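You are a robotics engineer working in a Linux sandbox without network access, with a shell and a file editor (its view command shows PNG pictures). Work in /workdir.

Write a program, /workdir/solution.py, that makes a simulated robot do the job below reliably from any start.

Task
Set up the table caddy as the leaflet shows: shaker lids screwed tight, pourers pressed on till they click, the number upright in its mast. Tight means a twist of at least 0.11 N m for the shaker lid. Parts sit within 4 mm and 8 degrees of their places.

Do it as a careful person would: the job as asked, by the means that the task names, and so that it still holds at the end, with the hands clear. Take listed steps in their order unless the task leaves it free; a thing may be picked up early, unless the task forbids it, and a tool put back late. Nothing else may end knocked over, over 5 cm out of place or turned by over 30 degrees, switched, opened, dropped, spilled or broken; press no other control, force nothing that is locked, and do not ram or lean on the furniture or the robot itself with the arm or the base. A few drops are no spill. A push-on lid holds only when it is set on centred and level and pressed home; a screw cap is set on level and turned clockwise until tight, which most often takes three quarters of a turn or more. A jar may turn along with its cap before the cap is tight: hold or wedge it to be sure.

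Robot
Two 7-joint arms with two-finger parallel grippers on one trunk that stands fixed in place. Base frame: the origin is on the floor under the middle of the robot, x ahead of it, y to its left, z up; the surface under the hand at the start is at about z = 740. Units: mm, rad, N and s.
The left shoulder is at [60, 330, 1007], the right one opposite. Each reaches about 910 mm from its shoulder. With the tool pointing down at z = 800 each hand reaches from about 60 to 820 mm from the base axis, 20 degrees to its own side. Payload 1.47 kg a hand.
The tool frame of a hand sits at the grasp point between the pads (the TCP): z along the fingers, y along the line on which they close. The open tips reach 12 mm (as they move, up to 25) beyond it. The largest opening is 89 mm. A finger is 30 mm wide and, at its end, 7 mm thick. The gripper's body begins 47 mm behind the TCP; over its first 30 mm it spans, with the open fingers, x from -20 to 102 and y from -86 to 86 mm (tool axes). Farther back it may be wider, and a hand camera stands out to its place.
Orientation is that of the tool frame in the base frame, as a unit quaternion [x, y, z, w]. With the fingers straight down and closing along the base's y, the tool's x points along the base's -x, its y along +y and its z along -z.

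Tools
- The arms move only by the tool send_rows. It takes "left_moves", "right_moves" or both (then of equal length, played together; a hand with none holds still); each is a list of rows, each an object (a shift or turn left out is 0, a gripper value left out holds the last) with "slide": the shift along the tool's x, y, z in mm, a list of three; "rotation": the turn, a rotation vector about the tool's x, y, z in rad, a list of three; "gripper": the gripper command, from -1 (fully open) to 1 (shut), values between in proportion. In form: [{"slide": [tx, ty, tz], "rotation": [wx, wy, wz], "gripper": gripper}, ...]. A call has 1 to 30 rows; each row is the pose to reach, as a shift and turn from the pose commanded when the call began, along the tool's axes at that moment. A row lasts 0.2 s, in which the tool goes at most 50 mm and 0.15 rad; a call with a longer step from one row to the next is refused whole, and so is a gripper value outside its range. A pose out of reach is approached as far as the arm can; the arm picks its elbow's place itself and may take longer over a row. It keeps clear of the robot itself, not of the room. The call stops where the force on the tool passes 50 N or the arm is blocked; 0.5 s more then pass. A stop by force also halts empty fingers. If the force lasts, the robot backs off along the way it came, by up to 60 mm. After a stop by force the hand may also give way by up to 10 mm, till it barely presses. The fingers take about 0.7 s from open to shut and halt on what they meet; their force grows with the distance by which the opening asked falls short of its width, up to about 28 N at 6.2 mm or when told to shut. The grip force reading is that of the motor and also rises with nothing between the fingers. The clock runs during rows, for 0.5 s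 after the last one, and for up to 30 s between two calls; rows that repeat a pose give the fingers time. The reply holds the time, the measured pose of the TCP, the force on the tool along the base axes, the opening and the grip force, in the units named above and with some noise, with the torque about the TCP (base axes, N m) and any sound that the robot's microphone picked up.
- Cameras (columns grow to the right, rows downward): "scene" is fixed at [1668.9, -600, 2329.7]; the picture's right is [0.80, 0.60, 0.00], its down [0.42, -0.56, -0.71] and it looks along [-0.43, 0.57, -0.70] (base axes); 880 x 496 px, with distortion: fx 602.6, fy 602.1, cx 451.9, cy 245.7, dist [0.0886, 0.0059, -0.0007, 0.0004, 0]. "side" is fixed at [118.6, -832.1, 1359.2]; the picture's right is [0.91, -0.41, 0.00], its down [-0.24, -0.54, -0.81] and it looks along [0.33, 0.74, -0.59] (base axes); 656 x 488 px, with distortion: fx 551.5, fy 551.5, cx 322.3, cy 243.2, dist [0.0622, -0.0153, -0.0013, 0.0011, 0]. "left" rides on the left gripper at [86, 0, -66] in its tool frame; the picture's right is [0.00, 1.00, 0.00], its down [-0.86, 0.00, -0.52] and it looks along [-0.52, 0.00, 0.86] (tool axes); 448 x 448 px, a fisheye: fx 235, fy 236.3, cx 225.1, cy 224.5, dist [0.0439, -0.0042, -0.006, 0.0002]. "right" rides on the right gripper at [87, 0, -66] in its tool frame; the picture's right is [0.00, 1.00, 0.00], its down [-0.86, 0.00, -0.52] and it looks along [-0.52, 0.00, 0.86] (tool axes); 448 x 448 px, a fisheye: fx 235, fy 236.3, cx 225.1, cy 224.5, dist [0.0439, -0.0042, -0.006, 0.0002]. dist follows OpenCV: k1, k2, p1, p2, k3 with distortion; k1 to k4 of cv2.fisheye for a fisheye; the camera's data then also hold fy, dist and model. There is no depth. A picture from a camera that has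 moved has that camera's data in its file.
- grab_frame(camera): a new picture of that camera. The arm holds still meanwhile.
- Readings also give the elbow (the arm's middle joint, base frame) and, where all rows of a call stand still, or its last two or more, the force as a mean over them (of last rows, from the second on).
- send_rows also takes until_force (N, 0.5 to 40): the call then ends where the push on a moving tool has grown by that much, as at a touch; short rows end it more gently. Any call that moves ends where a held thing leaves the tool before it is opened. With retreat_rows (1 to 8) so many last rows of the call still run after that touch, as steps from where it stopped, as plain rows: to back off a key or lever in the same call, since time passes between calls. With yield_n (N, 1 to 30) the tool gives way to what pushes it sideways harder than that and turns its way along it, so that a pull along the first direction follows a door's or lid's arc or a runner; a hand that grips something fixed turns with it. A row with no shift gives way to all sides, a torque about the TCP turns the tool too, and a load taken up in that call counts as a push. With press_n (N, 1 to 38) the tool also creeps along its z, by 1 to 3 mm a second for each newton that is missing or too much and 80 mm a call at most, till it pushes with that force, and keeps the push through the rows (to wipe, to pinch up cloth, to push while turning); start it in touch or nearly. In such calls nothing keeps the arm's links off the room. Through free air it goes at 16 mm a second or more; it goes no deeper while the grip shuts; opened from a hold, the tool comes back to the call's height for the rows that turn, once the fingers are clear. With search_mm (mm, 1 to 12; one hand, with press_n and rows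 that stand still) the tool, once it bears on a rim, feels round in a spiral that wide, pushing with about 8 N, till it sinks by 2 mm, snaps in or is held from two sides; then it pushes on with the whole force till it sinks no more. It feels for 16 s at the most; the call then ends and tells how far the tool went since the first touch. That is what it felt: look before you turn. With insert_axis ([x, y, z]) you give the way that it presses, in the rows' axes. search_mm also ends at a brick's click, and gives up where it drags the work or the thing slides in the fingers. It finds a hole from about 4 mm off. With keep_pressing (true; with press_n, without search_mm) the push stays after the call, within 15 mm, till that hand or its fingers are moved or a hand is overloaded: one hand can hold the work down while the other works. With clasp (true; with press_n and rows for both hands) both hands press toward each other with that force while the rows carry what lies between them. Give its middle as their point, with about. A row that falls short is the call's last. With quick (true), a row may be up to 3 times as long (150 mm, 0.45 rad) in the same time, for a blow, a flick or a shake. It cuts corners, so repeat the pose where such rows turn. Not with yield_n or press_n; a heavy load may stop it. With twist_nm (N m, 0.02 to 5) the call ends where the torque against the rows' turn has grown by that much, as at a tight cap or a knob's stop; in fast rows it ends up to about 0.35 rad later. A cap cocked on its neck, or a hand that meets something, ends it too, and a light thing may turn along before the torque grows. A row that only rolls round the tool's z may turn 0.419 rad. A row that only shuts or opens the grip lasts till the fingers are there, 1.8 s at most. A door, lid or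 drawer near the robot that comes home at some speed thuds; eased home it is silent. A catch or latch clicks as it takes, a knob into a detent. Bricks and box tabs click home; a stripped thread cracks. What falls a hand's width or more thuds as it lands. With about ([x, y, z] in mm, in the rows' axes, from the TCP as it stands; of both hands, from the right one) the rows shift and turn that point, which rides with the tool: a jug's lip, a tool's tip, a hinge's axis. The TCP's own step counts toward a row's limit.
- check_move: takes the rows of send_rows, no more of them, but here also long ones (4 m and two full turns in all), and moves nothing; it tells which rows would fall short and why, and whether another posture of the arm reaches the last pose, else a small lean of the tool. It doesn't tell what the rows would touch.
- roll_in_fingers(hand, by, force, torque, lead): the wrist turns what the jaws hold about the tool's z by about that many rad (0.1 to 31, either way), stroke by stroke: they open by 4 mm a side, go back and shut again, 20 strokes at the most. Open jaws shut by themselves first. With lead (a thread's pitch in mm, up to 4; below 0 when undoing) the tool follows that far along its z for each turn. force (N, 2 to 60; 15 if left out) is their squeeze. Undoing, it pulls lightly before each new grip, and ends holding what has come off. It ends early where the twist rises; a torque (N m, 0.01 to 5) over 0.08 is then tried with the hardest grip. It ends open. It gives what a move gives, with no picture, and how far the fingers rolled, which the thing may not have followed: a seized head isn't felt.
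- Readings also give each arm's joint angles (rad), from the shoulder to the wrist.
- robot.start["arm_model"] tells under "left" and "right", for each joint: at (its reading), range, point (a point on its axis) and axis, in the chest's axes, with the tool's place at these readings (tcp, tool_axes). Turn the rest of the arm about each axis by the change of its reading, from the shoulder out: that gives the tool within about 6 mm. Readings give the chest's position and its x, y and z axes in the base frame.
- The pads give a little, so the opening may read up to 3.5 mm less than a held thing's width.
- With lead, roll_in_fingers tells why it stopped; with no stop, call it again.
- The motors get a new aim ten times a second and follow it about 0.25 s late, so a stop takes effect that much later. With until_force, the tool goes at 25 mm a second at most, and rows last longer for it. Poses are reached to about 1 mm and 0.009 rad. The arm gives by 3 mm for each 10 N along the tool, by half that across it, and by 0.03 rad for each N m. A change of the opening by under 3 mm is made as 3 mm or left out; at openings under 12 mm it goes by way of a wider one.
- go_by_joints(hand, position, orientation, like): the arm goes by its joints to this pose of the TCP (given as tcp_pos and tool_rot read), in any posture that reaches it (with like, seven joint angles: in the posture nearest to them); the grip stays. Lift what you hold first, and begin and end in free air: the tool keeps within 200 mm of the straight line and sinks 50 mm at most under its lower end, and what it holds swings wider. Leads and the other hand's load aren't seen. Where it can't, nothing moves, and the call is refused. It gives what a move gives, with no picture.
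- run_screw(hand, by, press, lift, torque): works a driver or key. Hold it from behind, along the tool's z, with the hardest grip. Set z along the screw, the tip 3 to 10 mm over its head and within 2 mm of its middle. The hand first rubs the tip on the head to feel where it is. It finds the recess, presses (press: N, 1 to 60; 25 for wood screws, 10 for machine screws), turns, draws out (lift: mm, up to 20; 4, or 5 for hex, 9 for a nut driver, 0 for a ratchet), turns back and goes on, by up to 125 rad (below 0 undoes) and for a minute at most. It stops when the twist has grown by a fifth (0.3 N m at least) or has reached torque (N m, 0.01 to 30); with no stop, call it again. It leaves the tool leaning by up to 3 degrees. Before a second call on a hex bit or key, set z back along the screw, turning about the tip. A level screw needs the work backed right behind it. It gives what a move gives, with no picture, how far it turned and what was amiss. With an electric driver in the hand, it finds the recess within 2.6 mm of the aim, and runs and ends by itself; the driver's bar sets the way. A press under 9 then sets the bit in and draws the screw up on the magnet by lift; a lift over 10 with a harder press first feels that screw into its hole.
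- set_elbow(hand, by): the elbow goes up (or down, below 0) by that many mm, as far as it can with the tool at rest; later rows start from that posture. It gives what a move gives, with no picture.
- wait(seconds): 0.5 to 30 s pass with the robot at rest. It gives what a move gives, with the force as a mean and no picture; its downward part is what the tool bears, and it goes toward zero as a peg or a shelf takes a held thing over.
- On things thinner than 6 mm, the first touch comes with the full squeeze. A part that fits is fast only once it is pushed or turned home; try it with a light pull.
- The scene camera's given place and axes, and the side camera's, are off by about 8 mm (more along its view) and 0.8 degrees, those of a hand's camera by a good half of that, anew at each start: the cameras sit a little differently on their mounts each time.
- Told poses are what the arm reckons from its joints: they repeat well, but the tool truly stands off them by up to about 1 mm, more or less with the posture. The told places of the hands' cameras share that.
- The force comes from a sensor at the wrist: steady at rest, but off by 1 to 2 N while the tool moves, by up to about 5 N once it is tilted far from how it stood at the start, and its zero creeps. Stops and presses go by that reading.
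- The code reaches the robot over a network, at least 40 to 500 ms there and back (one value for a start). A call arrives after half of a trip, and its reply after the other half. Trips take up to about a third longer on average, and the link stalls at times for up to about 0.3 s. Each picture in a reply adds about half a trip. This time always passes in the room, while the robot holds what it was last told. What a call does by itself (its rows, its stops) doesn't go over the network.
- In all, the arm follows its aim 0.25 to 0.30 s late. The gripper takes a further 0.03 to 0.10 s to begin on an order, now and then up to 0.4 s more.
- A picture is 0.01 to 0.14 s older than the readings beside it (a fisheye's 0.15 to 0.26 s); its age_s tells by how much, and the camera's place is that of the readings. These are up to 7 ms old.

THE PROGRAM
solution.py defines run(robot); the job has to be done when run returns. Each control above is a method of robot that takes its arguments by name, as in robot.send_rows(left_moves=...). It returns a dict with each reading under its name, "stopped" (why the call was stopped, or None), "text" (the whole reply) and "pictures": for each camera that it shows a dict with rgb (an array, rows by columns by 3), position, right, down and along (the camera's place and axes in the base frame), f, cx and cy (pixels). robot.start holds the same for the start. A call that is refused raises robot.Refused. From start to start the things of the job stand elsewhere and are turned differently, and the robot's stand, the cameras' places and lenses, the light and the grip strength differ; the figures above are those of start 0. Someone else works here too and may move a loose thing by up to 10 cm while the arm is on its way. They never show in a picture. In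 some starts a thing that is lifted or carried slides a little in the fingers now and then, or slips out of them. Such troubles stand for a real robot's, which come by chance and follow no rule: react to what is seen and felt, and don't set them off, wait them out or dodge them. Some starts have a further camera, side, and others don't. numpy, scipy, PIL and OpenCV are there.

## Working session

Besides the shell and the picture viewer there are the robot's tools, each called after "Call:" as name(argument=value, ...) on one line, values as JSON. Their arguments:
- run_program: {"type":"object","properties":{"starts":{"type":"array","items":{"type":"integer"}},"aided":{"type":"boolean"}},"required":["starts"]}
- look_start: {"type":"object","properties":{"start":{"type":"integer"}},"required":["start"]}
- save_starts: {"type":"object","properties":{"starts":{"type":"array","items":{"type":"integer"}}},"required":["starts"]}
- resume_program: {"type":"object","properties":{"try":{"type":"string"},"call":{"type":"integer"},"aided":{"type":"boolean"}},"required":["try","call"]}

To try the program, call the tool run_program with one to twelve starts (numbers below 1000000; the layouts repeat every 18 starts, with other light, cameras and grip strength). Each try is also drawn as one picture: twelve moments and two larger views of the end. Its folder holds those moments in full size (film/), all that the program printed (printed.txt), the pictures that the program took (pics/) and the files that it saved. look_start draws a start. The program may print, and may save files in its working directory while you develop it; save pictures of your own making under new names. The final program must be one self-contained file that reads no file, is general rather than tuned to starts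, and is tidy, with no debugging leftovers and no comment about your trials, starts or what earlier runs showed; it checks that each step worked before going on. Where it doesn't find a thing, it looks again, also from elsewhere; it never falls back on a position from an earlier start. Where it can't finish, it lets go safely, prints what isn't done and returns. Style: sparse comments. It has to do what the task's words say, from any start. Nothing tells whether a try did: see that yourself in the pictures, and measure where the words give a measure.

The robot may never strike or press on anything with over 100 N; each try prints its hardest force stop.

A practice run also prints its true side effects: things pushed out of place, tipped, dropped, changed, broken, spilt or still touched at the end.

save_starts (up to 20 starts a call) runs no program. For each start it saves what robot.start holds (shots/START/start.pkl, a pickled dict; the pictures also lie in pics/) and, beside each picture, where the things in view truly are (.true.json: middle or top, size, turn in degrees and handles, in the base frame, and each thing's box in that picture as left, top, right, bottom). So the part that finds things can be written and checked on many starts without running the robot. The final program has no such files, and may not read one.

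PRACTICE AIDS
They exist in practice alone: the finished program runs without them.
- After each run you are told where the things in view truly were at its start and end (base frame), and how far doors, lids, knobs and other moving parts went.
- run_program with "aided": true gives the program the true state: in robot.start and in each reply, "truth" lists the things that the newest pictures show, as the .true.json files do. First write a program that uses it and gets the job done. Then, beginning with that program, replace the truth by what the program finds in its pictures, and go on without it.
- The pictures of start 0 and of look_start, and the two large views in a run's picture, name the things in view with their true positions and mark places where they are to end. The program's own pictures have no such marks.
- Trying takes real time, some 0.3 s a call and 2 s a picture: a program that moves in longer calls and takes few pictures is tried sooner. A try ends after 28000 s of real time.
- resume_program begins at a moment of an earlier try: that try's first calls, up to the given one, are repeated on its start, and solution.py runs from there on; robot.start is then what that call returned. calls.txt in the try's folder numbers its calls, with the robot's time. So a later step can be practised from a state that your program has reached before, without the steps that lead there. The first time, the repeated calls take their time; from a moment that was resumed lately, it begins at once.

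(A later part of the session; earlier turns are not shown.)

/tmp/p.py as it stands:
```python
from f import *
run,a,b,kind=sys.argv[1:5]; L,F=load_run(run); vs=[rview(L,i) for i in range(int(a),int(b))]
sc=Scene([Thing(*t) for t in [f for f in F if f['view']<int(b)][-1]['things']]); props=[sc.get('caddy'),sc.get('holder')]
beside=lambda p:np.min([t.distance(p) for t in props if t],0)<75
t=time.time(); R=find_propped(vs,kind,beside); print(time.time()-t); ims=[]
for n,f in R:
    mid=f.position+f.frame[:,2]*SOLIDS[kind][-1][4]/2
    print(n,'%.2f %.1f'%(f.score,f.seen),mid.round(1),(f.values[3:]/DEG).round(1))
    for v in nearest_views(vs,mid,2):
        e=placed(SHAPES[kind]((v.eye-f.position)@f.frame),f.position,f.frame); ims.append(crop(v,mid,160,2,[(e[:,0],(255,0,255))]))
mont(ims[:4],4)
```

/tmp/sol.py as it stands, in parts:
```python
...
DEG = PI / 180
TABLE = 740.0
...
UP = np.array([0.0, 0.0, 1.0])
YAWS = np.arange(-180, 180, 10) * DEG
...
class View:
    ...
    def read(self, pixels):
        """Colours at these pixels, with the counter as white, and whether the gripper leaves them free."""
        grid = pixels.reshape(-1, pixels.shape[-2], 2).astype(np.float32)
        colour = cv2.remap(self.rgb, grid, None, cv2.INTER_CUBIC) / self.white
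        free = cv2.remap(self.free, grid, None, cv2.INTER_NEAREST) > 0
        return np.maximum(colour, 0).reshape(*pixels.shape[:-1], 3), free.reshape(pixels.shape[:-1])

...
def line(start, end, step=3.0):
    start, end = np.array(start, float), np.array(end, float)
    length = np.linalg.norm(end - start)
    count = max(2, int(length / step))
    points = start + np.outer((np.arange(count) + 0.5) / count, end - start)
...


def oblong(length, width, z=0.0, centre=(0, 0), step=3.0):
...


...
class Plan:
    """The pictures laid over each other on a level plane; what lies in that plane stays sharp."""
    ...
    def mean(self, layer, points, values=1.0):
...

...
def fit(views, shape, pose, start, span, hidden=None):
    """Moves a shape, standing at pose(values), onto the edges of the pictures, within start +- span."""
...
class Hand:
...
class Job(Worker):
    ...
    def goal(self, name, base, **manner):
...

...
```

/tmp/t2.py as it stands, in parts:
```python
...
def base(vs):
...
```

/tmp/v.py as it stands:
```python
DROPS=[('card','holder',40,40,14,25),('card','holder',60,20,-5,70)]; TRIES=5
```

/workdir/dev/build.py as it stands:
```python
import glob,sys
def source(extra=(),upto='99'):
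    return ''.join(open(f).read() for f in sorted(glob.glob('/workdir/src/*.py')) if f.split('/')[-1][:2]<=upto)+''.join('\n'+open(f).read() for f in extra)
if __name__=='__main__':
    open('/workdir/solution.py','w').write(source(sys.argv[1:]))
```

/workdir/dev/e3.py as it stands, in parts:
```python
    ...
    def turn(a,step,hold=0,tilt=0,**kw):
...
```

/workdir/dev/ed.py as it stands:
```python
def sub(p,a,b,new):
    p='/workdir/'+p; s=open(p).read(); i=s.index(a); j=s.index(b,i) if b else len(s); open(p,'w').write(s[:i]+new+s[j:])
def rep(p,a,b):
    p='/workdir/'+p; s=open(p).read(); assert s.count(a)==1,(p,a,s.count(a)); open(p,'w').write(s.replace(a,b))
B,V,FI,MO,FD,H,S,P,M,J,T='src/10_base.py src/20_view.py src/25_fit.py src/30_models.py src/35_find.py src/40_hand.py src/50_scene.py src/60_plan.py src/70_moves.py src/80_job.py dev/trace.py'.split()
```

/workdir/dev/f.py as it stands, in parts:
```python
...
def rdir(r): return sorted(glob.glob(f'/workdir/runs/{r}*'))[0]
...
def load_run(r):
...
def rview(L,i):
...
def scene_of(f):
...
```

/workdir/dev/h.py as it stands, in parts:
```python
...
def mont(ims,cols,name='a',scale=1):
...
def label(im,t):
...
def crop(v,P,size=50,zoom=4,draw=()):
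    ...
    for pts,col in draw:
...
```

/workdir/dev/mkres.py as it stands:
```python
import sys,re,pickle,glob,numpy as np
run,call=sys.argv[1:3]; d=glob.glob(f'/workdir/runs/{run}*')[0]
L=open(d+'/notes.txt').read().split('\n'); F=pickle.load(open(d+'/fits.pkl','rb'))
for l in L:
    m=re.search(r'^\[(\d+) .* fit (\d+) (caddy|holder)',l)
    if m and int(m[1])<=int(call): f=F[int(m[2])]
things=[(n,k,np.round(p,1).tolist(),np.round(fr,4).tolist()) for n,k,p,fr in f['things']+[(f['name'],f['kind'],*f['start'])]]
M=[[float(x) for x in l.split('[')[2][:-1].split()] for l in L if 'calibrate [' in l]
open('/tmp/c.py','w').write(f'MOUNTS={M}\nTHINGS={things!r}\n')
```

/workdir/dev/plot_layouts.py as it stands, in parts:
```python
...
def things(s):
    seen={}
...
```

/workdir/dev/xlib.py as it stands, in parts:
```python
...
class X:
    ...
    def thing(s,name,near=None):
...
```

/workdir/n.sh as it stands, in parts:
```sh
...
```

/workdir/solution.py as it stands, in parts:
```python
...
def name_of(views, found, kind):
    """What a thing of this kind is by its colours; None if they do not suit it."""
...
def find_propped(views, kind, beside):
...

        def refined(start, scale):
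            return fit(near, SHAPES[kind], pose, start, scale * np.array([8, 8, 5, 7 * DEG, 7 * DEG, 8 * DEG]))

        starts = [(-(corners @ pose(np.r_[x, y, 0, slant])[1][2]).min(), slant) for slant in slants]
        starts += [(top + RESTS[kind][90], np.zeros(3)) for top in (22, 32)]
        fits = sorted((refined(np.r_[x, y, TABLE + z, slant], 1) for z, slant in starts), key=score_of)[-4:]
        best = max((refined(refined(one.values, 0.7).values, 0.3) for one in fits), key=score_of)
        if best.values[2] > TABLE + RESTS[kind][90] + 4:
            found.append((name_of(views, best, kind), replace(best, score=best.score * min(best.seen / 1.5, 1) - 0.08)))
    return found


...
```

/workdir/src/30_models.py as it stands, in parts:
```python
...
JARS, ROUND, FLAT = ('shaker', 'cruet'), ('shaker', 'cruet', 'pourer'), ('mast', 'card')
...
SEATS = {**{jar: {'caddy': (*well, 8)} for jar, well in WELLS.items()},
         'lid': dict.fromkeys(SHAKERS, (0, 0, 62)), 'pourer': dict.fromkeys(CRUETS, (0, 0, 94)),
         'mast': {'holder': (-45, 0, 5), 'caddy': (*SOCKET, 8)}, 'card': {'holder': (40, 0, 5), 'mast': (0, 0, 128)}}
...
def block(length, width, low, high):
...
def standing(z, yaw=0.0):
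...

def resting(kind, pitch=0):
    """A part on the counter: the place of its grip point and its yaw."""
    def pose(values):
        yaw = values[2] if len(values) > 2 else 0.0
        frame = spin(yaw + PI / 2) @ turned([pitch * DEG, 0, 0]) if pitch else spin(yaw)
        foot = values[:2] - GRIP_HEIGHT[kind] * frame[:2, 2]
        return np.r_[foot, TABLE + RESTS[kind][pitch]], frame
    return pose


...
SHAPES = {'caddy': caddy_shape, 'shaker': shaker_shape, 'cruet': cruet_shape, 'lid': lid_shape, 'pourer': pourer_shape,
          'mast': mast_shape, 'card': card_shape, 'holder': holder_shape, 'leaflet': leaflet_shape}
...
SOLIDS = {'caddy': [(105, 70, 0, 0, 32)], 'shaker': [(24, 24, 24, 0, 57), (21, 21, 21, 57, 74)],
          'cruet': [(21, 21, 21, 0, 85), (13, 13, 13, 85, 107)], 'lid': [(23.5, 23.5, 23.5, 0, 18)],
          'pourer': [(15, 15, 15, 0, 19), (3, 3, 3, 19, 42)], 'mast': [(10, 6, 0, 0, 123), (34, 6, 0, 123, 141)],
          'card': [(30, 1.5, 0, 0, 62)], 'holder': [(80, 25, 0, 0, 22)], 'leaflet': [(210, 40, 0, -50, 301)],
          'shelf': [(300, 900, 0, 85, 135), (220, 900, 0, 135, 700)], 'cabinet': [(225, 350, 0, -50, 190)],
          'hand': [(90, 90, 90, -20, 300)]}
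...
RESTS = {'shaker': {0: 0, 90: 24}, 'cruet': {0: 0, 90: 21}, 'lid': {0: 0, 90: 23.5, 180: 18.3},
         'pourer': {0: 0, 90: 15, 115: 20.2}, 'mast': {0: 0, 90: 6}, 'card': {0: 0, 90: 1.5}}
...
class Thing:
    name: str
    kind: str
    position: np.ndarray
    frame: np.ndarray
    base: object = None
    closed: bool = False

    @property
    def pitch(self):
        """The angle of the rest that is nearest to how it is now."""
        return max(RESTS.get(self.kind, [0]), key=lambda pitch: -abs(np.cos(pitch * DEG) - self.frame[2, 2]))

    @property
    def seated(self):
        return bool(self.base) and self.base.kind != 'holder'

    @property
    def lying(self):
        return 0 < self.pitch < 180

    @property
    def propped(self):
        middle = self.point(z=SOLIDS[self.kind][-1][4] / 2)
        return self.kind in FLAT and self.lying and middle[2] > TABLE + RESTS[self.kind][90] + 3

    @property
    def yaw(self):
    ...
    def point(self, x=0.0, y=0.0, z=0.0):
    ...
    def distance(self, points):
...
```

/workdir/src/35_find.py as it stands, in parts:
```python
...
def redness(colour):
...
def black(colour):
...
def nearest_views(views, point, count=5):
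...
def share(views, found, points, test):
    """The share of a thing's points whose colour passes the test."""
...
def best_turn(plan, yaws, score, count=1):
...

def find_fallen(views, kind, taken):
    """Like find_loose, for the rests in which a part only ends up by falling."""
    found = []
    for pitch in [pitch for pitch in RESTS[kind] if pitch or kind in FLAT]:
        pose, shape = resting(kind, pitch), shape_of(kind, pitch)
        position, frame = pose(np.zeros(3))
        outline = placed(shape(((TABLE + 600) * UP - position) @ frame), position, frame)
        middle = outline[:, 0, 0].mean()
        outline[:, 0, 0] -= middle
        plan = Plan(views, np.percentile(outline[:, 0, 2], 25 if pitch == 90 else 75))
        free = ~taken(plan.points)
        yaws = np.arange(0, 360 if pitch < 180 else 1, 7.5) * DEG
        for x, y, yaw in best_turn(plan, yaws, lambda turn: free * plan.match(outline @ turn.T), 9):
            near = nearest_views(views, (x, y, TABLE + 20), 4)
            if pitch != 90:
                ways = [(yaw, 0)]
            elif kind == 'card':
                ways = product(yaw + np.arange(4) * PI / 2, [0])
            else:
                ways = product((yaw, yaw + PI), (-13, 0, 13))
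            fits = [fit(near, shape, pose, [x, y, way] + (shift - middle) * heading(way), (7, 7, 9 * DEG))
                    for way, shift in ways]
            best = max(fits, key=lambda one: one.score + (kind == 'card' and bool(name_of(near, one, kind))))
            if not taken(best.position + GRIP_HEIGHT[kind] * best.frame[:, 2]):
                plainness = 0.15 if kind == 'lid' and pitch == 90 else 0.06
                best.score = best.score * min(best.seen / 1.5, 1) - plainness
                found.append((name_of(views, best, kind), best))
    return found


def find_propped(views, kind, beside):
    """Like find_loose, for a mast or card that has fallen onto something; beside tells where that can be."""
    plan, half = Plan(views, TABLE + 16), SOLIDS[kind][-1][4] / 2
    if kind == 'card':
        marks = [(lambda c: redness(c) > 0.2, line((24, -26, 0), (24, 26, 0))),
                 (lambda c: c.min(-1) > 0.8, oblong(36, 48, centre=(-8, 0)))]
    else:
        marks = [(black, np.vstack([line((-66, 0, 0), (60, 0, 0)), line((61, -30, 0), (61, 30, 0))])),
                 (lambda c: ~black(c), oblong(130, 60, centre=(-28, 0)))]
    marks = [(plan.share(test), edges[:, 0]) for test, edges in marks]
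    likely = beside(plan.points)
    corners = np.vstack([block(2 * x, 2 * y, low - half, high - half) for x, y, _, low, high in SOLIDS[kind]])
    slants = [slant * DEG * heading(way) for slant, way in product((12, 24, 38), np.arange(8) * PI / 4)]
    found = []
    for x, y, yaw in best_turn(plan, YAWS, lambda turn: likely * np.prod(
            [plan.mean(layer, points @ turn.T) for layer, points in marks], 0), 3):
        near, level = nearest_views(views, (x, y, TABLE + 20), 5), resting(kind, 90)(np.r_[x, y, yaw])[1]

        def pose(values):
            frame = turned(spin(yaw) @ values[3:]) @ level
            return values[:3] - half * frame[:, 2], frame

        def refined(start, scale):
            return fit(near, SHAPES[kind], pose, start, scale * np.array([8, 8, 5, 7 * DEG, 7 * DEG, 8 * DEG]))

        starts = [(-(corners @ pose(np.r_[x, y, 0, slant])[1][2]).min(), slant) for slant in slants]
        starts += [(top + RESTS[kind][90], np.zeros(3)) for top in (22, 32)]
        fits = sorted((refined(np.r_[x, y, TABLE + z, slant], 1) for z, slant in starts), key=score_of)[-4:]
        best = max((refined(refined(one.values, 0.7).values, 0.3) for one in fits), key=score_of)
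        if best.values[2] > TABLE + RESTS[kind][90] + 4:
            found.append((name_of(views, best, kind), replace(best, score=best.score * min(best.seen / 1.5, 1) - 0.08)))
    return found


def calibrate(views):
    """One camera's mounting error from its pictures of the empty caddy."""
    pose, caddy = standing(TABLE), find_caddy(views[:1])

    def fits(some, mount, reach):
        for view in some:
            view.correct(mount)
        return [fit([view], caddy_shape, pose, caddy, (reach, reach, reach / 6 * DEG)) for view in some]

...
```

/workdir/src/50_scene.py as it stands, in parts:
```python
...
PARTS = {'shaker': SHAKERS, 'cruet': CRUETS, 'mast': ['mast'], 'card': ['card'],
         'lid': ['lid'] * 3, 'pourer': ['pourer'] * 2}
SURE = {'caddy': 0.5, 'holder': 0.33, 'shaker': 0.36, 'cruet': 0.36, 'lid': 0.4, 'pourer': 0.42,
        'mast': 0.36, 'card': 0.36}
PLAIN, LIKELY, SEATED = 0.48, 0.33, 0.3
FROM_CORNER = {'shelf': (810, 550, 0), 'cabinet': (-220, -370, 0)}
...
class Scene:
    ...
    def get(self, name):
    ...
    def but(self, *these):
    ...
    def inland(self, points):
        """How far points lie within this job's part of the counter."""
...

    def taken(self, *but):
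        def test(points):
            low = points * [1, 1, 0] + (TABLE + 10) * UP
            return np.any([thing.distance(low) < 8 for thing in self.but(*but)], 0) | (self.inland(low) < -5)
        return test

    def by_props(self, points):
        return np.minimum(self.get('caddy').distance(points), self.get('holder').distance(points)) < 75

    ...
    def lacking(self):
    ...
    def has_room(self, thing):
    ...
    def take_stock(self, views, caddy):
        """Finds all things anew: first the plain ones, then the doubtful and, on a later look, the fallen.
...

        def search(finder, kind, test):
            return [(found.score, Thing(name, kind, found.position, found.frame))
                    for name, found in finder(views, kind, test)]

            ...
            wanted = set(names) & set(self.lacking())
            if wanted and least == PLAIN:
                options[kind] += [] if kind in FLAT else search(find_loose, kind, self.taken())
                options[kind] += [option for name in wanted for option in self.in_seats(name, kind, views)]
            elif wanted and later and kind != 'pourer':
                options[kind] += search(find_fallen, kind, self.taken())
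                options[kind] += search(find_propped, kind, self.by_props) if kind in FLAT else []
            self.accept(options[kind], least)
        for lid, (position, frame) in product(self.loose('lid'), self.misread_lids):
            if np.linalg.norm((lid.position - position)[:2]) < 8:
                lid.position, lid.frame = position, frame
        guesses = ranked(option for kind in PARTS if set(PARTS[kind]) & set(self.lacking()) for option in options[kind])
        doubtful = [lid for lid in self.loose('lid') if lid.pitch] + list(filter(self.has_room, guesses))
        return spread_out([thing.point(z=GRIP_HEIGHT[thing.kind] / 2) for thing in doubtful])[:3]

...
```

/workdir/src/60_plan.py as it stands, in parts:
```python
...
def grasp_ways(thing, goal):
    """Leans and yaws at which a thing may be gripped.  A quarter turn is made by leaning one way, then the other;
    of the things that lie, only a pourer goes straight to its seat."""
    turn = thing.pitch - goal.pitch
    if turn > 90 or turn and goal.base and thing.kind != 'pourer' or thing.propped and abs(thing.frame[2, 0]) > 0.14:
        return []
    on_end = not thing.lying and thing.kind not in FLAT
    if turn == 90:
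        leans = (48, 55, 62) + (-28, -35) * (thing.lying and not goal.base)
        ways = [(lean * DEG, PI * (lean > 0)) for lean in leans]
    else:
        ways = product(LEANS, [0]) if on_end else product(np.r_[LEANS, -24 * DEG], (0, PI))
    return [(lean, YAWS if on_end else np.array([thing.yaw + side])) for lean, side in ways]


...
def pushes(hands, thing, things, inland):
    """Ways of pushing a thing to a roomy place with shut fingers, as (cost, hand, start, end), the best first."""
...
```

```bash
cd /workdir && ./n.sh 067_start208 s | sed -E 's/caddy\(.*mast\*?\([-0-9,]*\)//' | cut -c1-170
```

```text
--- /workdir/runs/067_start208
[67 994s] stock []  lid*(563,-19) lid*(501,-45) lid*(437,-69) pourer*(590,-84) pourer*(465,-137) ho
[67 994s] == slot_card card
[67 994s] == restage card 
[67 994s] == restage card 
[67 994s] TAKE card right cost 1.7 yaw 356 lean 8 set 260
[79 1041s] == put_down right  
[88 1055s] == restage card 
[88 1055s] TAKE card right cost 1.6 yaw 260 lean 48 set 290
[97 1073s] == put_down right  
[106 1088s] TAKE card right cost 0.0 yaw 20 lean 0 set 22
[120 1107s] TROUBLE Trouble the card slipped out of the hand
[185 1190s] stock []  lid*(563,-19) lid*(501,-45) lid*(437,-70) pourer*(590,-84) pourer*(465,-137) 
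[185 1190s] == slot_card card
[185 1190s] TAKE card right cost 0.0 yaw 20 lean 0 set 22
[205 1237s] DROP card [([676.0, -203.0, 793.0], 0)]
[205 1237s] TROUBLE Trouble dropped
[271 1320s] stock ['card']  lid*(563,-19) lid*(501,-45) lid*(437,-70) pourer*(590,-84) pourer*(465,
[271 1320s] == close_ups [ 410.1 -507.2  741.5] [ 714.  -113.   758.4] [ 400.3 -142.6  751.9]
[318 1403s] stock ['card']  lid*(563,-19) lid*(501,-45) lid*(437,-70) pourer*(590,-84) pourer*(465,
[318 1403s] TROUBLE Trouble not found: card
[380 1501s] stock []  lid*(563,-18) lid*(501,-45) lid*(437,-70) pourer*(590,-84) pourer*(465,-137) 
[380 1501s] == slot_card card
[380 1501s] == restage card 
[380 1501s] == restage card 
[380 1501s] == shift_clear card
[380 1501s] == push_clear card
[380 1501s] TROUBLE Trouble no grasp takes the card to its place
[444 1611s] stock ['card']  lid*(563,-19) lid*(501,-45) lid*(437,-70) pourer*(590,-84) pourer*(465,
[444 1611s] == close_ups [ 396.1 -506.8  741.5] [ 712.6 -122.8  761.5] [ 473.6 -506.8  741.5]
[467 1660s] stock ['card']  lid*(563,-19) lid*(501,-45) lid*(437,-70) pourer*(590,-84) pourer*(465,
[467 1660s] TROUBLE Trouble not found: card
[531 1760s] stock ['card']  lid*(563,-19) lid*(501,-45) lid*(437,-70) pourer*(590,-84) pourer*(465,
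[531 1760s] == close_ups [ 410.5 -506.6  741.5] [ 711.2 -123.7  752. ] [ 396.6 -159.3  741.5]
[580 1846s] stock ['card']  lid*(563,-19) lid*(501,-45) lid*(437,-70) pourer*(590,-84) pourer*(465,
[580 1846s] TROUBLE Trouble not found: card
[580 1846s] end real 969
```

```bash
cd /workdir/dev && python3 - <<'E'
from ed import *
rep(MO,'''def resting(kind, pitch=0):
    """A part on the counter: the place of its grip point and its yaw."""''','''def resting(kind, pitch=0, floor=TABLE):
    """A part on a level surface: the place of its grip point and its yaw."""''')
rep(MO,"return np.r_[foot, TABLE + RESTS[kind][pitch]], frame","return np.r_[foot, floor + RESTS[kind][pitch]], frame")
sub(MO,"    @property\n    def propped","    @property\n    def yaw",'''    @property
    def height(self):
        return SOLIDS[self.kind][-1][4]

    @property
    def propped(self):
        """Whether a loose part is higher than it would rest on the counter."""
        rest = TABLE + RESTS[self.kind][self.pitch] + self.height / 2 * np.cos(self.pitch * DEG)
        return not self.base and self.point(z=self.height / 2)[2] > rest + 3

''')
sub(S,"    def taken(","    def by_props",'''    def taken(self, *but, prop=None):
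        """A test for the places on the counter, or on a prop's top, where no further thing can be."""
        def test(points):
            low = points * [1, 1, 0] + (TABLE + 10 + (prop.height if prop else 0)) * UP
            outside = prop.distance(low) > 12 if prop else self.inland(low) < -5
            return np.any([thing.distance(low) < 8 for thing in self.but(*but)], 0) | outside
        return test

''')
rep(S,"return np.minimum(self.get('caddy').distance(points), self.get('holder').distance(points)) < 75","return np.min([self.get(prop).distance(points) for prop in PROPS], 0) < 75")
rep(S,"PLAIN, LIKELY,","PROPS = 'holder', 'caddy'\nPLAIN, LIKELY,")
rep(S,"def search(finder, kind, test):","def search(finder, kind, *where):")
rep(S,"finder(views, kind, test)]","finder(views, kind, *where)]")
rep(S,'''        for lid, (position, frame) in product(''','''        for (kind, names), prop in product(PARTS.items(), map(self.get, PROPS)):
            if later and set(names) & set(self.lacking()):
                on_top = search(find_fallen, kind, self.taken(prop=prop), TABLE + prop.height)
                self.accept(on_top, SURE[kind])
                options[kind] += on_top
        for lid, (position, frame) in product(''')
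rep(FD,"def find_fallen(views, kind, taken):","def find_fallen(views, kind, taken, floor=TABLE):")
rep(FD,"if pitch or kind in FLAT]:\n        pose, shape = resting(kind, pitch),","if pitch or kind in FLAT or floor > TABLE]:\n        pose, shape = resting(kind, pitch, floor),")
rep(FD,"nearest_views(views, (x, y, TABLE + 20), 4)","nearest_views(views, (x, y, floor + 20), 4)")
rep(P,'''    if turn > 90 or turn and goal.base and thing.kind != 'pourer' or thing.propped and abs(thing.frame[2, 0]) > 0.14:
''','''    askew = thing.lying and thing.propped and abs(thing.frame[2, 0]) > 0.14
    if askew or turn > 90 or turn and goal.base and thing.kind != 'pourer':
''')
E
cat > stock.py <<'E'
from f import *
def scene_at(F,b):
    f=[f for f in F if f['view']<b and f['name'] in('caddy','holder')][-1]; sc,_=scene_of(f); sc.corner=sc.get('shelf').position-FROM_CORNER['shelf']
    for t in sc.things:
        for n,foot in SEATS.get(t.name,{}).items():
            if sc.get(n) and np.linalg.norm(sc.get(n).point(*foot)-t.position)<5: t.base=sc.get(n); t.base.closed=t.base.kind in JARS
    return sc
def surveys(run):
    import re
    a=None;out=[]
    for l in open(rdir(run)+'/notes.txt'):
        m=re.search(r'  look (\d+)',l)
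        if m: last=int(m[1])
        if '== clear' in l: a=True
        if '] stock' in l:
            if a is True: a=last-11
            out.append((a,last+1))
    return out
acc=Scene.accept
def accept(s,options,least):
    o=sorted([x for x in options if x[1].name in s.lacking() and s.has_room(x[1])],key=lambda x:-x[0])[:2]
    if least!=PLAIN and o: print('   ',least,*['%s/%d %.2f %s'%(t.name,t.pitch,sc_,t.point(z=t.height/2).round()) for sc_,t in o])
    acc(s,options,least)
Scene.accept=accept
def one(x):
    run,(a,b)=x; import io,contextlib; o=io.StringIO()
    with contextlib.redirect_stdout(o):
        L,F=load_run(run); vs=[rview(L,i) for i in range(a,b)]; sc=scene_at(F,b); c=sc.get('caddy'); t=time.time()
        sc.take_stock(vs,fit(vs,caddy_shape,standing(TABLE),np.r_[c.position[:2],c.yaw],(6,6,3*DEG))); print(run,a,b,sc.lacking(),'%.0fs'%(time.time()-t))
    return o.getvalue()
if __name__=='__main__':
    from multiprocessing import Pool
    S=surveys(sys.argv[1]); print(S)
    for r in Pool(4).map(one,[(sys.argv[1],S[int(i)]) for i in sys.argv[2:]]): print(r,end='')
E
nproc; python3 stock.py 067_start208 2 4 5 7
```

```text
2
[(1, 13), (20, 32), (36, 48), (36, 56), (57, 69), (70, 82), (70, 88), (89, 101), (89, 109)]multiprocessing.pool.RemoteTraceback: 
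"""
Traceback (most recent call last):
  File "/workdir/dev/stock.py", line 28, in one
    L,F=load_run(run); vs=[rview(L,i) for i in range(a,b)]; sc=scene_at(F,b); c=sc.get('caddy'); t=time.time()
                                                               ~~~~~~~~^^^^^
  File "/workdir/dev/stock.py", line 3, in scene_at
    f=[f for f in F if f['view']<b and f['name'] in('caddy','holder')][-1]; sc,_=scene_of(f); sc.corner=sc.get('shelf').position-FROM_CORNER['shelf']
      ~~~~~~~~~~~~~~~~~~~~~~~~~~~~~~~~~~~~~~~~~~~~~~~~~~~~~~~~~~~~~~~~^^^^
IndexError: list index out of range
"""

The above exception was the direct cause of the following exception:

Traceback (most recent call last):
  File "/workdir/dev/stock.py", line 34, in <module>
    for r in Pool(4).map(one,[(sys.argv[1],S[int(i)]) for i in sys.argv[2:]]): print(r,end='')
             ~~~~~~~~~~~^^^^^^^^^^^^^^^^^^^^^^^^^^^^^^^^^^^^^^^^^^^^^^^^^^^^^
IndexError: list index out of range
```

```bash
cd /workdir/dev && python3 - <<'E'
s=open('stock.py').read()
s=s.replace("f=[f for f in F if f['view']<b and f['name'] in('caddy','holder')][-1]; sc,_=scene_of(f);","f=[f for f in F if max(f['views'])<b][-1]; sc=Scene([Thing(*t) for t in f['things']]);").replace('Pool(4)','Pool(2)')
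open('stock.py','w').write(s)
E
python3 stock.py 067_start208 2 4 5 7
```

```text
[(1, 13), (20, 32), (36, 48), (36, 56), (57, 69), (70, 82), (70, 88), (89, 101), (89, 109)]
    0.33 card/90 0.24 [ 407. -141.  751.] card/90 0.22 [ 403. -157.  742.]
    0.36 card/0 0.51 [ 677. -203.  793.] card/90 0.27 [ 687. -134.  764.]
067_start208 36 48 [] 39s
    0.33 card/90 0.36 [749. -94. 756.] card/0 0.22 [ 680. -227.  776.]
067_start208 57 69 [] 37s
    0.33 card/0 0.18 [ 527. -111.  907.] card/90 0.13 [600. 427. 742.]
    0.36 card/0 0.51 [ 677. -203.  793.]
067_start208 70 82 [] 30s
    0.33 card/90 0.24 [ 404. -159.  742.] card/0 0.18 [491.  19. 757.]
    0.36 card/0 0.45 [ 677. -204.  793.] card/90 0.28 [ 687. -135.  764.]
067_start208 89 101 [] 32s
```

```bash
cd /workdir/dev && python3 - <<'E'
from ed import *
rep(FD,'''        if best.values[2] > TABLE + RESTS[kind][90] + 4:
            found.append((name_of(views, best, kind), replace(best, score=best.score * min(best.seen / 1.5, 1) - 0.08)))
''','''        best.score = best.score * min(best.seen / 1.5, 1) - 0.15
        if best.values[2] > TABLE + RESTS[kind][90] + 4:
            found.append((name_of(views, best, kind), best))
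''')
E
cd /workdir; python3 dev/mkres.py 063_start208 501; echo "DROPS=[('mast','holder',40,-45,14,10),('mast','holder',45,-45,27,0),('mast','holder',60,-45,9,0),('card','holder',45,40,26,10),('card','holder',30,40,10,10)]; TRIES=4" > /tmp/v.py; python3 dev/build.py dev/trace.py /tmp/c.py /tmp/v.py dev/x9.py; python3 -c "import ast;ast.parse(open('solution.py').read())"; ./n.sh 063_start208 498 501 | cut -c1-120
```

```text
--- /workdir/runs/063_start208
[498 839s] > r 3 [ 465.9 -136.2 887.8] -70.0 -0.0 F [-3.0, -1.0, 20.5] Tz 0.02 w 13.3 j 0.6 0.0 -0.2 2.3 0.0 0.8 1.7 
[499 840s] > r 3 [ 465.7 -136.2 886.7] -70.1 -0.1 F [-3.3, -1.5, 22.1] Tz 0.02 w 13.3 j 0.6 0.0 -0.2 2.3 0.0 0.8 1.7 {'h
[500 842s] > r 4 [ 465. -136.2 894.9] -70.1 -0.2 F [-0.4, 0.6, 0.9] Tz 0.01 w 12.7 j 0.6 0.0 -0.2 2.2 0.0 0.9 1.7 
[501 844s] > r 6 [ 464.6 -136.2 935.1] -70.0 -0.1 F [-0.3, 0.5, 0.5] Tz 0.02 w 12.7 j 0.6 -0.0 -0.2 2.2 -0.0 1.0 1.7 
[501 844s] == seat_mast mast
[501 844s] TAKE mast right cost 0.8 yaw 88 lean 0 set 23
```

Call:
resume_program(try="063_start208", call=501, aided=true)

```text
start 208: the program ran to its end; ended at 1457 s after 376 calls; force stops 0; side effects: none; picture: runs/068_start208/film.png
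truly, at the start (base frame, mm): table caddy middle [513.0, -77.0, 756.0], turned -157.0 degrees; cheese shaker middle [473.0, 332.0, 777.0], turned -149.0 degrees; chili shaker middle [523.0, 191.0, 777.0], turned 154.0 degrees; herb shaker middle [636.0, 86.0, 777.0], turned 25.0 degrees; oil cruet middle [514.0, 109.0, 793.0], turned -145.0 degrees; vinegar cruet middle [445.0, 207.0, 793.0], turned -121.0 degrees; number mast middle [683.0, -138.0, 815.0], turned -92.0 degrees; table number card middle [680.0, -223.0, 776.0], turned -92.0 degrees; shaker lid middle [548.0, -379.0, 749.0], turned 23.0 degrees; shaker lid middle [472.0, -324.0, 749.0], turned -179.0 degrees; shaker lid middle [591.0, -281.0, 749.0], turned 152.0 degrees; pourer middle [499.0, -231.0, 755.0], turned -21.0 degrees; pourer middle [385.0, -238.0, 755.0], turned -159.0 degrees
truly, at the end (base frame, mm): table caddy middle [513.0, -76.0, 756.0], turned -157.0 degrees; cheese shaker middle [563.0, -19.0, 785.0], turned -168.0 degrees; chili shaker middle [499.0, -45.0, 785.0], turned -148.0 degrees; herb shaker middle [437.0, -70.0, 785.0], turned 12.0 degrees; oil cruet middle [590.0, -84.0, 801.0], turned -126.0 degrees; vinegar cruet middle [465.0, -136.0, 801.0], turned -122.0 degrees; number mast middle [542.0, -399.0, 811.0], turned -161.0 degrees; table number card middle [680.0, -224.0, 776.0], turned -92.0 degrees; shaker lid middle [499.0, -45.0, 819.0], turned -149.0 degrees; shaker lid middle [437.0, -70.0, 819.0], turned 24.0 degrees; shaker lid middle [563.0, -19.0, 819.0], turned -51.0 degrees; pourer middle [590.0, -84.0, 863.0], turned 119.0 degrees; pourer middle [465.0, -136.0, 863.0], turned -72.0 degrees; number holder middle [681.0, -183.0, 751.0], turned -92.0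 degrees; portion collar middle [490.0, 480.0, 746.0], turned -90.0 degrees; portion collar middle [490.0, 545.0, 746.0], turned -90.0 degrees
DROP [([697.0, -138.0, 832.0], 0)]
Trouble: dropped
Trouble: the mast slipped out of the hand
Trouble: no grasp takes the mast to its place
Trouble: the mast slipped out of the hand
```

```bash
cd /workdir; ./n.sh 068_start208 s | sed -E 's/(lid|pourer|cheese|chili|herbs|oil|vinegar|shelf|cabinet|leaflet|caddy|holder)\*?\([-0-9,]*\) ?//g' | cut -c1-150
```

```text
--- /workdir/runs/068_start208
[66 926s] stock [] m
[66 926s] == seat_mast mast
[66 926s] TAKE mast right cost 0.8 yaw 88 lean 0 set 22
[87 964s] DROP mast [([697.0, -138.0, 832.0], 0)]
[87 964s] TROUBLE Trouble dropped
[152 1045s] stock [] 
[152 1045s] == seat_mast mast
[152 1045s] TAKE mast right cost 1.6 yaw 98 lean 0 set 23
[168 1098s] TROUBLE Trouble the mast slipped out of the hand
[236 1181s] stock [] 
[236 1181s] == seat_mast mast
[236 1181s] == restage mast 
[236 1181s] == restage mast 
[236 1181s] == shift_clear mast
[236 1181s] == push_clear mast
[251 1248s] TROUBLE Trouble no grasp takes the mast to its place
[319 1334s] stock [] 
[319 1334s] == seat_mast mast
[319 1334s] == restage mast 
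[323 1370s]   no way mast left cost 6.6 yaw 20 lean 55 set 91
[323 1370s]   no way mast left cost 6.9 yaw 20 lean 48 set 91
[323 1370s] == restage mast 
[323 1370s] TAKE mast right cost 0.9 yaw 20 lean 0 set 260
[334 1390s] == put_down right  
[344 1406s] == restage mast 
[344 1406s] TAKE mast right cost 1.2 yaw 260 lean 48 set 290
[353 1423s] == put_down right  
[362 1438s] TAKE mast right cost 0.0 yaw 20 lean 0 set 22
[376 1457s] TROUBLE Trouble the mast slipped out of the hand
[376 1457s] end real 673
```

```bash
cd /workdir && ./n.sh 068_start208 370 376 | grep -v fit | sed 's/ j [-0-9. ]*/ /' | cut -c1-170;  ./n.sh 068_start208 163 168 | grep -v fit | sed 's/ j [-0-9. ]*/ /'| cut -c1-170; ./n.sh 067_start208 115 120 | grep -v fit | sed 's/ j [-0-9. ]*/ /'| cut -c1-170; grep "stock" runs/068_start208/notes.txt | grep -o "mast[^ ]*"
```

```text
--- /workdir/runs/068_start208
[370 1448s] > r 3 [ 547.1 -397.4 912.5] 19.8 -0.2 F [0.2, 0.3, 0.8] Tz 0.01 w 36.3 
[371 1451s] > r 9 {'until_force': 8} [ 546.9 -397.3 879.4] 19.8 -0.2 F [0.5, -0.3, 0.7] Tz 0.01 w 36.3 
[372 1451s] look 62
[373 1452s] > r 1 {'g': 1} [ 547. -397.3 879.6] 19.8 -0.2 F [0.5, -0.3, 0.7] Tz 0.01 w 12.1 
[374 1454s] > r 5 [ 546.6 -397.2 907.8] 19.8 -0.2 F [0.4, 0.0, 0.2] Tz 0.0 w 12.1 
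[374 1454s] == bring right 
[375 1455s] > r 3 [ 547. -397.3 923. ] 19.8 -0.1 F [0.2, -0.2, 0.8] Tz 0.01 w 0.0 the held thing left the tool; the commanded pose is now the 
[376 1457s] > r 0 {'seconds': 1} [ 546.9 -397.3 922.9] 19.8 -0.2 F [0.2, -0.1, 0.8] Tz 0.01 w 0.0 
[376 1457s] TROUBLE Trouble the mast slipped out of the hand
[376 1457s] end real 673
--- /workdir/runs/068_start208
[163 1092s] > r 9 {'until_force': 8} [ 697.7 -140.5 900.9] 97.7 -0.2 F [-0.1, 0.3, 1.0] Tz 0.02 w 36.0 
[164 1092s] look 30
[165 1093s] > r 1 {'g': 1} [ 697.8 -140.5 901.1] 97.7 -0.2 F [0.1, 0.4, 1.1] Tz 0.02 w 12.1 
[166 1095s] > r 5 [ 697.9 -140.7 928.9] 97.7 -0.2 F [0.2, 0.2, 0.5] Tz 0.02 w 12.1 
[166 1095s] == bring right 
[167 1096s] > r 3 [ 697.7 -140.9 940.7] 97.7 -0.2 F [0.0, 0.3, 0.6] Tz 0.03 w 0.0 the held thing left the tool; the commanded pose is now the 
[168 1098s] > r 0 {'seconds': 1} [ 697.7 -140.9 940.7] 97.7 -0.2 F [0.1, 0.3, 0.7] Tz 0.03 w 0.0 
[168 1098s] TROUBLE Trouble the mast slipped out of the hand
[168 1098s] == clear
--- /workdir/runs/067_start208
[115 1101s] > r 9 {'until_force': 8} [ 617.9 -362.2 800.6] 20.0 -0.0 F [0.2, 0.2, 1.3] Tz 0.03 w 26.7 
[116 1101s] look 18
[117 1102s] > r 1 {'g': 1} [ 617.9 -362.2 800.8] 20.0 -0.0 F [0.2, 0.2, 1.4] Tz 0.03 w 2.8 
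[118 1104s] > r 5 [ 617.6 -362.3 829.1] 20.0 -0.0 F [0.3, 0.3, 0.7] Tz 0.03 w 2.8 
[118 1104s] == bring right 
[119 1105s] > r 3 [ 617.5 -362.4 843.5] 20.0 -0.0 F [0.2, 0.1, 1.1] Tz 0.02 w 0.0 the held thing left the tool; the commanded pose is now the 
[120 1107s] > r 0 {'seconds': 1} [ 617.5 -362.4 843.4] 20.0 -0.0 F [0.1, 0.1, 1.1] Tz 0.02 w 0.0 
[120 1107s] TROUBLE Trouble the card slipped out of the hand
[120 1107s] == clear
mast*(683,-138)
mast(698,-138)
mast/90(692,-170)
mast/90(674,-199)
```

```bash
cd /workdir; echo "DROPS=[('mast','holder',45,-45,27,0),('mast','holder',40,-70,-24,80),('card','holder',45,40,25,10),('card','holder',30,40,10,10)]; TRIES=5" > /tmp/v.py; python3 dev/build.py dev/trace.py /tmp/c.py /tmp/v.py dev/x9.py; tail -2 runs/068_start208/calls.txt | cut -c1-100
```

```text
876 1455.4 s send_rows
877 1457.0 s wait
```

Call:
resume_program(try="068_start208", call=877, aided=true)

```text
start 208: the program ran to its end; ended at 2259 s after 444 calls; force stops 0; side effects: none; picture: runs/069_start208/film.png
truly, at the start (base frame, mm): table caddy middle [513.0, -77.0, 756.0], turned -157.0 degrees; cheese shaker middle [473.0, 332.0, 777.0], turned -149.0 degrees; chili shaker middle [523.0, 191.0, 777.0], turned 154.0 degrees; herb shaker middle [636.0, 86.0, 777.0], turned 25.0 degrees; oil cruet middle [514.0, 109.0, 793.0], turned -145.0 degrees; vinegar cruet middle [445.0, 207.0, 793.0], turned -121.0 degrees; number mast middle [683.0, -138.0, 815.0], turned -92.0 degrees; table number card middle [680.0, -223.0, 776.0], turned -92.0 degrees; shaker lid middle [548.0, -379.0, 749.0], turned 23.0 degrees; shaker lid middle [472.0, -324.0, 749.0], turned -179.0 degrees; shaker lid middle [591.0, -281.0, 749.0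], turned 152.0 degrees; pourer middle [499.0, -231.0, 755.0], turned -21.0 degrees; pourer middle [385.0, -238.0, 755.0], turned -159.0 degrees
truly, at the end (base frame, mm): table caddy middle [513.0, -76.0, 756.0], turned -157.0 degrees; cheese shaker middle [563.0, -19.0, 785.0], turned -168.0 degrees; chili shaker middle [499.0, -45.0, 785.0], turned -148.0 degrees; herb shaker middle [437.0, -70.0, 785.0], turned 12.0 degrees; oil cruet middle [590.0, -84.0, 801.0], turned -126.0 degrees; vinegar cruet middle [465.0, -136.0, 801.0], turned -122.0 degrees; number mast middle [709.0, -197.0, 773.0], turned -78.0 degrees; table number card middle [680.0, -223.0, 776.0], turned -92.0 degrees; shaker lid middle [499.0, -45.0, 819.0], turned -149.0 degrees; shaker lid middle [437.0, -70.0, 819.0], turned 24.0 degrees; shaker lid middle [563.0, -19.0, 819.0], turned -51.0 degrees; pourer middle [590.0, -84.0, 863.0], turned 119.0 degrees; pourer middle [465.0, -136.0, 863.0], turned -72.0 degrees; number holder middle [681.0, -183.0, 751.0], turned -92.0 degrees; caddy leaflet middle [843.0, 24.0, 873.0], turned -91.0 degrees; portion collar middle [490.0, 480.0, 746.0], turned -90.0 degrees
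Trouble: not found: mast
Trouble: not found: mast, card
Trouble: not found: mast
Trouble: not found: mast
Trouble: not found: mast
```

```bash
cd /workdir/dev; cat > look.py <<'E'
from f import *
L,F=load_run(sys.argv[1]); P=np.array(eval(sys.argv[4]),float)
vs=nearest_views([rview(L,i) for i in range(int(sys.argv[2]),int(sys.argv[3]))],P,4)
mont([label(crop(v,P,170,2,[]),str(v.index)) for v in vs],4)
E
python3 look.py 069_start208 1 13 709,-197,773; python3 stock.py 069_start208 0 2 4 6
```

```text
[(1, 13), (1, 21), (22, 34), (22, 38), (39, 51), (39, 55), (56, 68), (56, 76), (77, 89), (77, 93)]
    0.33 mast/90 0.27 [ 715. -195.  766.] mast/0 0.24 [ 527. -111.  818.]
    0.36 mast/90 0.23 [ 703. -173.  768.]
069_start208 1 13 ['mast'] 87s
    0.33 mast/90 0.26 [ 712. -195.  770.] mast/0 0.26 [ 672. -137.  815.]
    0.36 mast/90 0.25 [ 708. -172.  768.]
069_start208 22 34 ['mast'] 89s
    0.33 mast/90 0.32 [ 711. -196.  770.] mast/90 0.28 [ 723. -195.  746.]
    0.36 mast/90 0.27 [ 706. -174.  768.]
069_start208 39 51 ['mast'] 85s
    0.33 mast/90 0.29 [ 717. -194.  764.] mast/0 0.24 [ 527. -111.  818.]
    0.36 mast/90 0.23 [ 705. -176.  768.]
069_start208 56 68 ['mast'] 89s
```

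View /workdir/v/a.png

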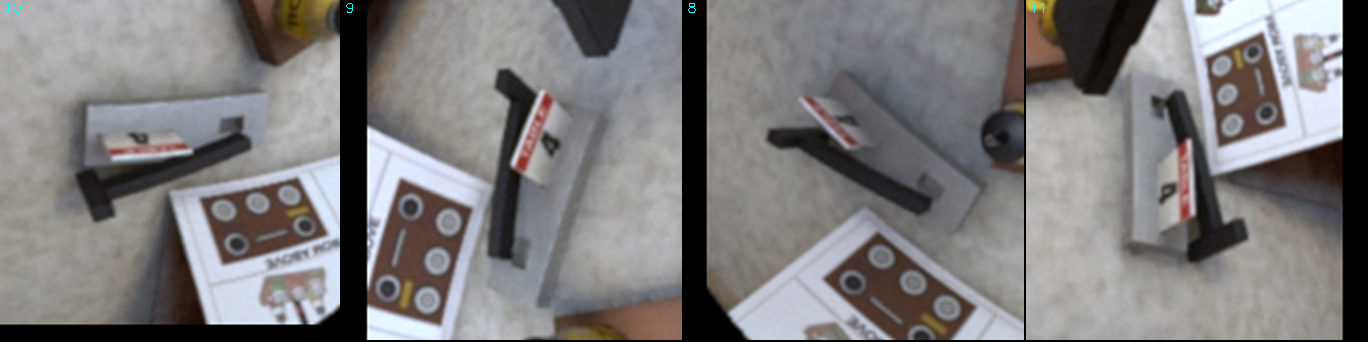

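```bash
cd /workdir/dev && python3 - <<'E'
from ed import *
sub(FD,"def find_propped(","def calibrate(",'''def find_propped(views, kind, beside):
    """Like find_loose, for a mast or card that lies at a slant on something; beside tells where that can be."""
    plan, half = Plan(views, TABLE + 18), SOLIDS[kind][-1][4] / 2
    if kind == 'card':
        marks = [(lambda c: redness(c) > 0.2, line((24, -26, 0), (24, 26, 0))),
                 (lambda c: c.min(-1) > 0.8, oblong(36, 48, centre=(-8, 0)))]
    else:
        marks = [(black, line((-66, 0, 0), (66, 0, 0))), (lambda c: ~black(c), oblong(170, 60))]
    marks, likely = [(plan.share(test), edges[:, 0]) for test, edges in marks], beside(plan.points)
    places = best_turn(plan, YAWS, lambda turn: likely * np.prod(
        [plan.mean(layer, points @ turn.T) for layer, points in marks], 0), 3)
    corners = np.vstack([block(2 * x, 2 * y, low - half, high - half) for x, y, _, low, high in SOLIDS[kind]])
    slants = np.array(list(product((0, 180)[:1 + (kind == 'mast')], range(-26, 27, 13), range(-75, 76, 25)))) * DEG
    found, level = [], resting(kind, 90)(np.zeros(3))[1]

    def pose(values):
        frame = Rotation.from_euler('ZYX', values[3:]).as_matrix() @ level
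        return values[:3] - half * frame[:, 2], frame

    for x, y, yaw in places:
        near, starts = nearest_views(views, (x, y, TABLE + 20)), []
        for angles in slants + [yaw, 0, 0]:
            starts.append(np.r_[x, y, TABLE - (corners @ pose(np.r_[x, y, 0, angles])[1][2]).min(), angles])
        for scale in 1, 1, 0.6, 0.3:
            span = scale * np.array([8, 8, 5, 8 * DEG, 7 * DEG, 12 * DEG])
            fits = sorted((fit(near, SHAPES[kind], pose, start, span) for start in starts), key=score_of)
            starts, best = [one.values for one in fits[-6:]], fits[-1]
        best.score = best.score * min(best.seen / 1.5, 1) - 0.15
        if best.values[2] > TABLE + RESTS[kind][90] + 4:
            found.append((name_of(views, best, kind), best))
    return found


''')
E
for r in "1 13" "22 34" "39 51"; do PYTHONPATH=.:$PYTHONPATH python3 /tmp/p.py 069_start208 $r mast; done & for r in "72 84" "98 110"; do PYTHONPATH=.:$PYTHONPATH python3 /tmp/p.py 063_start208 $r card; done; wait
```

```text
46.328063011169434
card 0.54 4.5 [ 632.5 -221.1  755.6] [-183.8   25.2   -2.1]
card 0.19 5.0 [ 412.5 -133.7  763.4] [-0.1 18.9 30.9]
46.23532581329346
card 0.21 5.0 [ 406.7 -129.6  758.6] [ 17.7  -3.7 -37.4]
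None 0.18 5.0 [ 719.8 -112.4  749.4] [ -0.7 -10.4  -0.8]
card 0.11 4.6 [455.7   9.  747.2] [-64.5 -22.8  -5.8]
100.4957287311554
mast 0.44 4.9 [ 709.  -197.1  773.8] [-76.1   1.   92.7]
mast 0.19 4.8 [ 731.  -242.7  764.8] [111.   -3.2  63.1]
mast 0.26 3.8 [ 708.9 -158.7  755.7] [-71.7  12.5 -47.8]
33.90451765060425
mast 0.44 4.2 [ 709.6 -196.5  772.7] [-78.3  -1.3  92.7]
mast 0.23 4.3 [ 715.7 -215.2  770.2] [-71.2   7.9  30.4]
mast 0.27 4.8 [ 701.4 -177.2  777. ] [100.8   2.  -31.3]
29.631471872329712
mast 0.53 4.0 [ 710.3 -196.8  772.5] [-77.3  -1.  -87.2]
mast 0.35 4.0 [ 717.2 -214.1  767.7] [-75.    2.7  93.5]
mast 0.27 3.7 [ 699.2 -166.7  778.5] [-87.2 -15.9 -75.8]
```

```bash
cd /workdir/dev && cat > /tmp/q.py <<'E'
from stock import *
import types
def fake(name):
    st={'chest position':[0,0,1007],name+'_tcp_pos':[400,0,1000],name+'_tool_rot':[0,1,0,0]}
    return Hand(types.SimpleNamespace(start=st),name)
L,F=load_run('069_start208'); sc=scene_at(F,13); hands=[fake('left'),fake('right')]
h=sc.get('holder')
if not sc.get('card'): sc.things.append(Thing('card','card',h.point(40,0,5),h.frame,h))
fr=Rotation.from_euler('ZYX',np.array([-77,0,92])*DEG).as_matrix()@resting('mast',90)(np.zeros(3))[1]
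m=Thing('mast','mast',np.array([709.5,-197,773])-70.5*fr[:,2],fr)
t=time.time(); P=pushes(hands,m,sc.things,sc.inland); print(len(P),time.time()-t)
for c,h,a,b in P[:6]: print('%.1f'%c,h.name,a[:3].round(),b[:3].round(),(a[3:]/DEG).round())
E
PYTHONPATH=.:$PYTHONPATH python3 /tmp/q.py
```

```text
76 0.8737838268280029
6.0 right [ 712. -105.  799.] [ 712. -330.  799.] [-270.   24.]
6.8 right [ 700. -105.  799.] [ 739. -327.  799.] [70. 24.]
7.4 right [ 685. -108.  799.] [ 762. -319.  799.] [80. 24.]
8.7 right [ 698. -105.  799.] [ 737. -327.  799.] [-80. -24.]
8.7 right [ 712. -105.  799.] [ 712. -330.  799.] [-90. -24.]
9.0 right [ 712. -108.  795.] [ 712. -333.  795.] [-60.   0.]
```

```bash
cd /workdir; python3 dev/build.py dev/trace.py /tmp/c.py /tmp/v.py dev/x9.py; cat /tmp/v.py
```

```text
DROPS=[('mast','holder',45,-45,27,0),('mast','holder',40,-70,-24,80),('card','holder',45,40,25,10),('card','holder',30,40,10,10)]; TRIES=5
```

Call:
resume_program(try="068_start208", call=877, aided=true)

```text
start 208: the program ran to its end; ended at 3098 s after 969 calls; force stops 0; side effects: none; picture: runs/070_start208/film.png
truly, at the start (base frame, mm): table caddy middle [513.0, -77.0, 756.0], turned -157.0 degrees; cheese shaker middle [473.0, 332.0, 777.0], turned -149.0 degrees; chili shaker middle [523.0, 191.0, 777.0], turned 154.0 degrees; herb shaker middle [636.0, 86.0, 777.0], turned 25.0 degrees; oil cruet middle [514.0, 109.0, 793.0], turned -145.0 degrees; vinegar cruet middle [445.0, 207.0, 793.0], turned -121.0 degrees; number mast middle [683.0, -138.0, 815.0], turned -92.0 degrees; table number card middle [680.0, -223.0, 776.0], turned -92.0 degrees; shaker lid middle [548.0, -379.0, 749.0], turned 23.0 degrees; shaker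 lid middle [472.0, -324.0, 749.0], turned -179.0 degrees; shaker lid middle [591.0, -281.0, 749.0], turned 152.0 degrees; pourer middle [499.0, -231.0, 755.0], turned -21.0 degrees; pourer middle [385.0, -238.0, 755.0], turned -159.0 degrees
truly, at the end (base frame, mm): table caddy middle [513.0, -76.0, 756.0], turned -157.0 degrees; cheese shaker middle [563.0, -19.0, 785.0], turned -168.0 degrees; chili shaker middle [499.0, -45.0, 785.0], turned -148.0 degrees; herb shaker middle [437.0, -70.0, 785.0], turned 12.0 degrees; oil cruet middle [590.0, -84.0, 801.0], turned -126.0 degrees; vinegar cruet middle [465.0, -136.0, 801.0], turned -122.0 degrees; number mast middle [527.0, -111.0, 818.0], turned -157.0 degrees; table number card middle [528.0, -110.0, 913.0], turned -157.0 degrees; shaker lid middle [499.0, -45.0, 819.0], turned -149.0 degrees; shaker lid middle [437.0, -70.0, 819.0], turned 24.0 degrees; shaker lid middle [563.0, -19.0, 819.0], turned -51.0 degrees; pourer middle [590.0, -84.0, 863.0], turned 119.0 degrees; pourer middle [465.0, -136.0, 863.0], turned -72.0 degrees; portion collar middle [490.0, 480.0, 746.0], turned -90.0 degrees; portion collar middle [490.0, 545.0, 746.0], turned -90.0 degrees; guide bush middle [500.0, 620.0, 747.0], turned -90.0 degrees
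Trouble: no grasp takes the mast to its place
DROP [([678.0, -170.0, 768.0], 90)]
Trouble: dropped
DROP [([574.0, -190.0, 746.0], 90)]
Trouble: dropped
Trouble: no grasp takes the mast to its place
DROP [([730.0, -214.0, 753.0], 67)]
Trouble: dropped
Trouble: the card is not where it was
DROP [([690.0, -224.0, 793.0], 2)]
Trouble: dropped
Trouble: the card does not go into the slot
```

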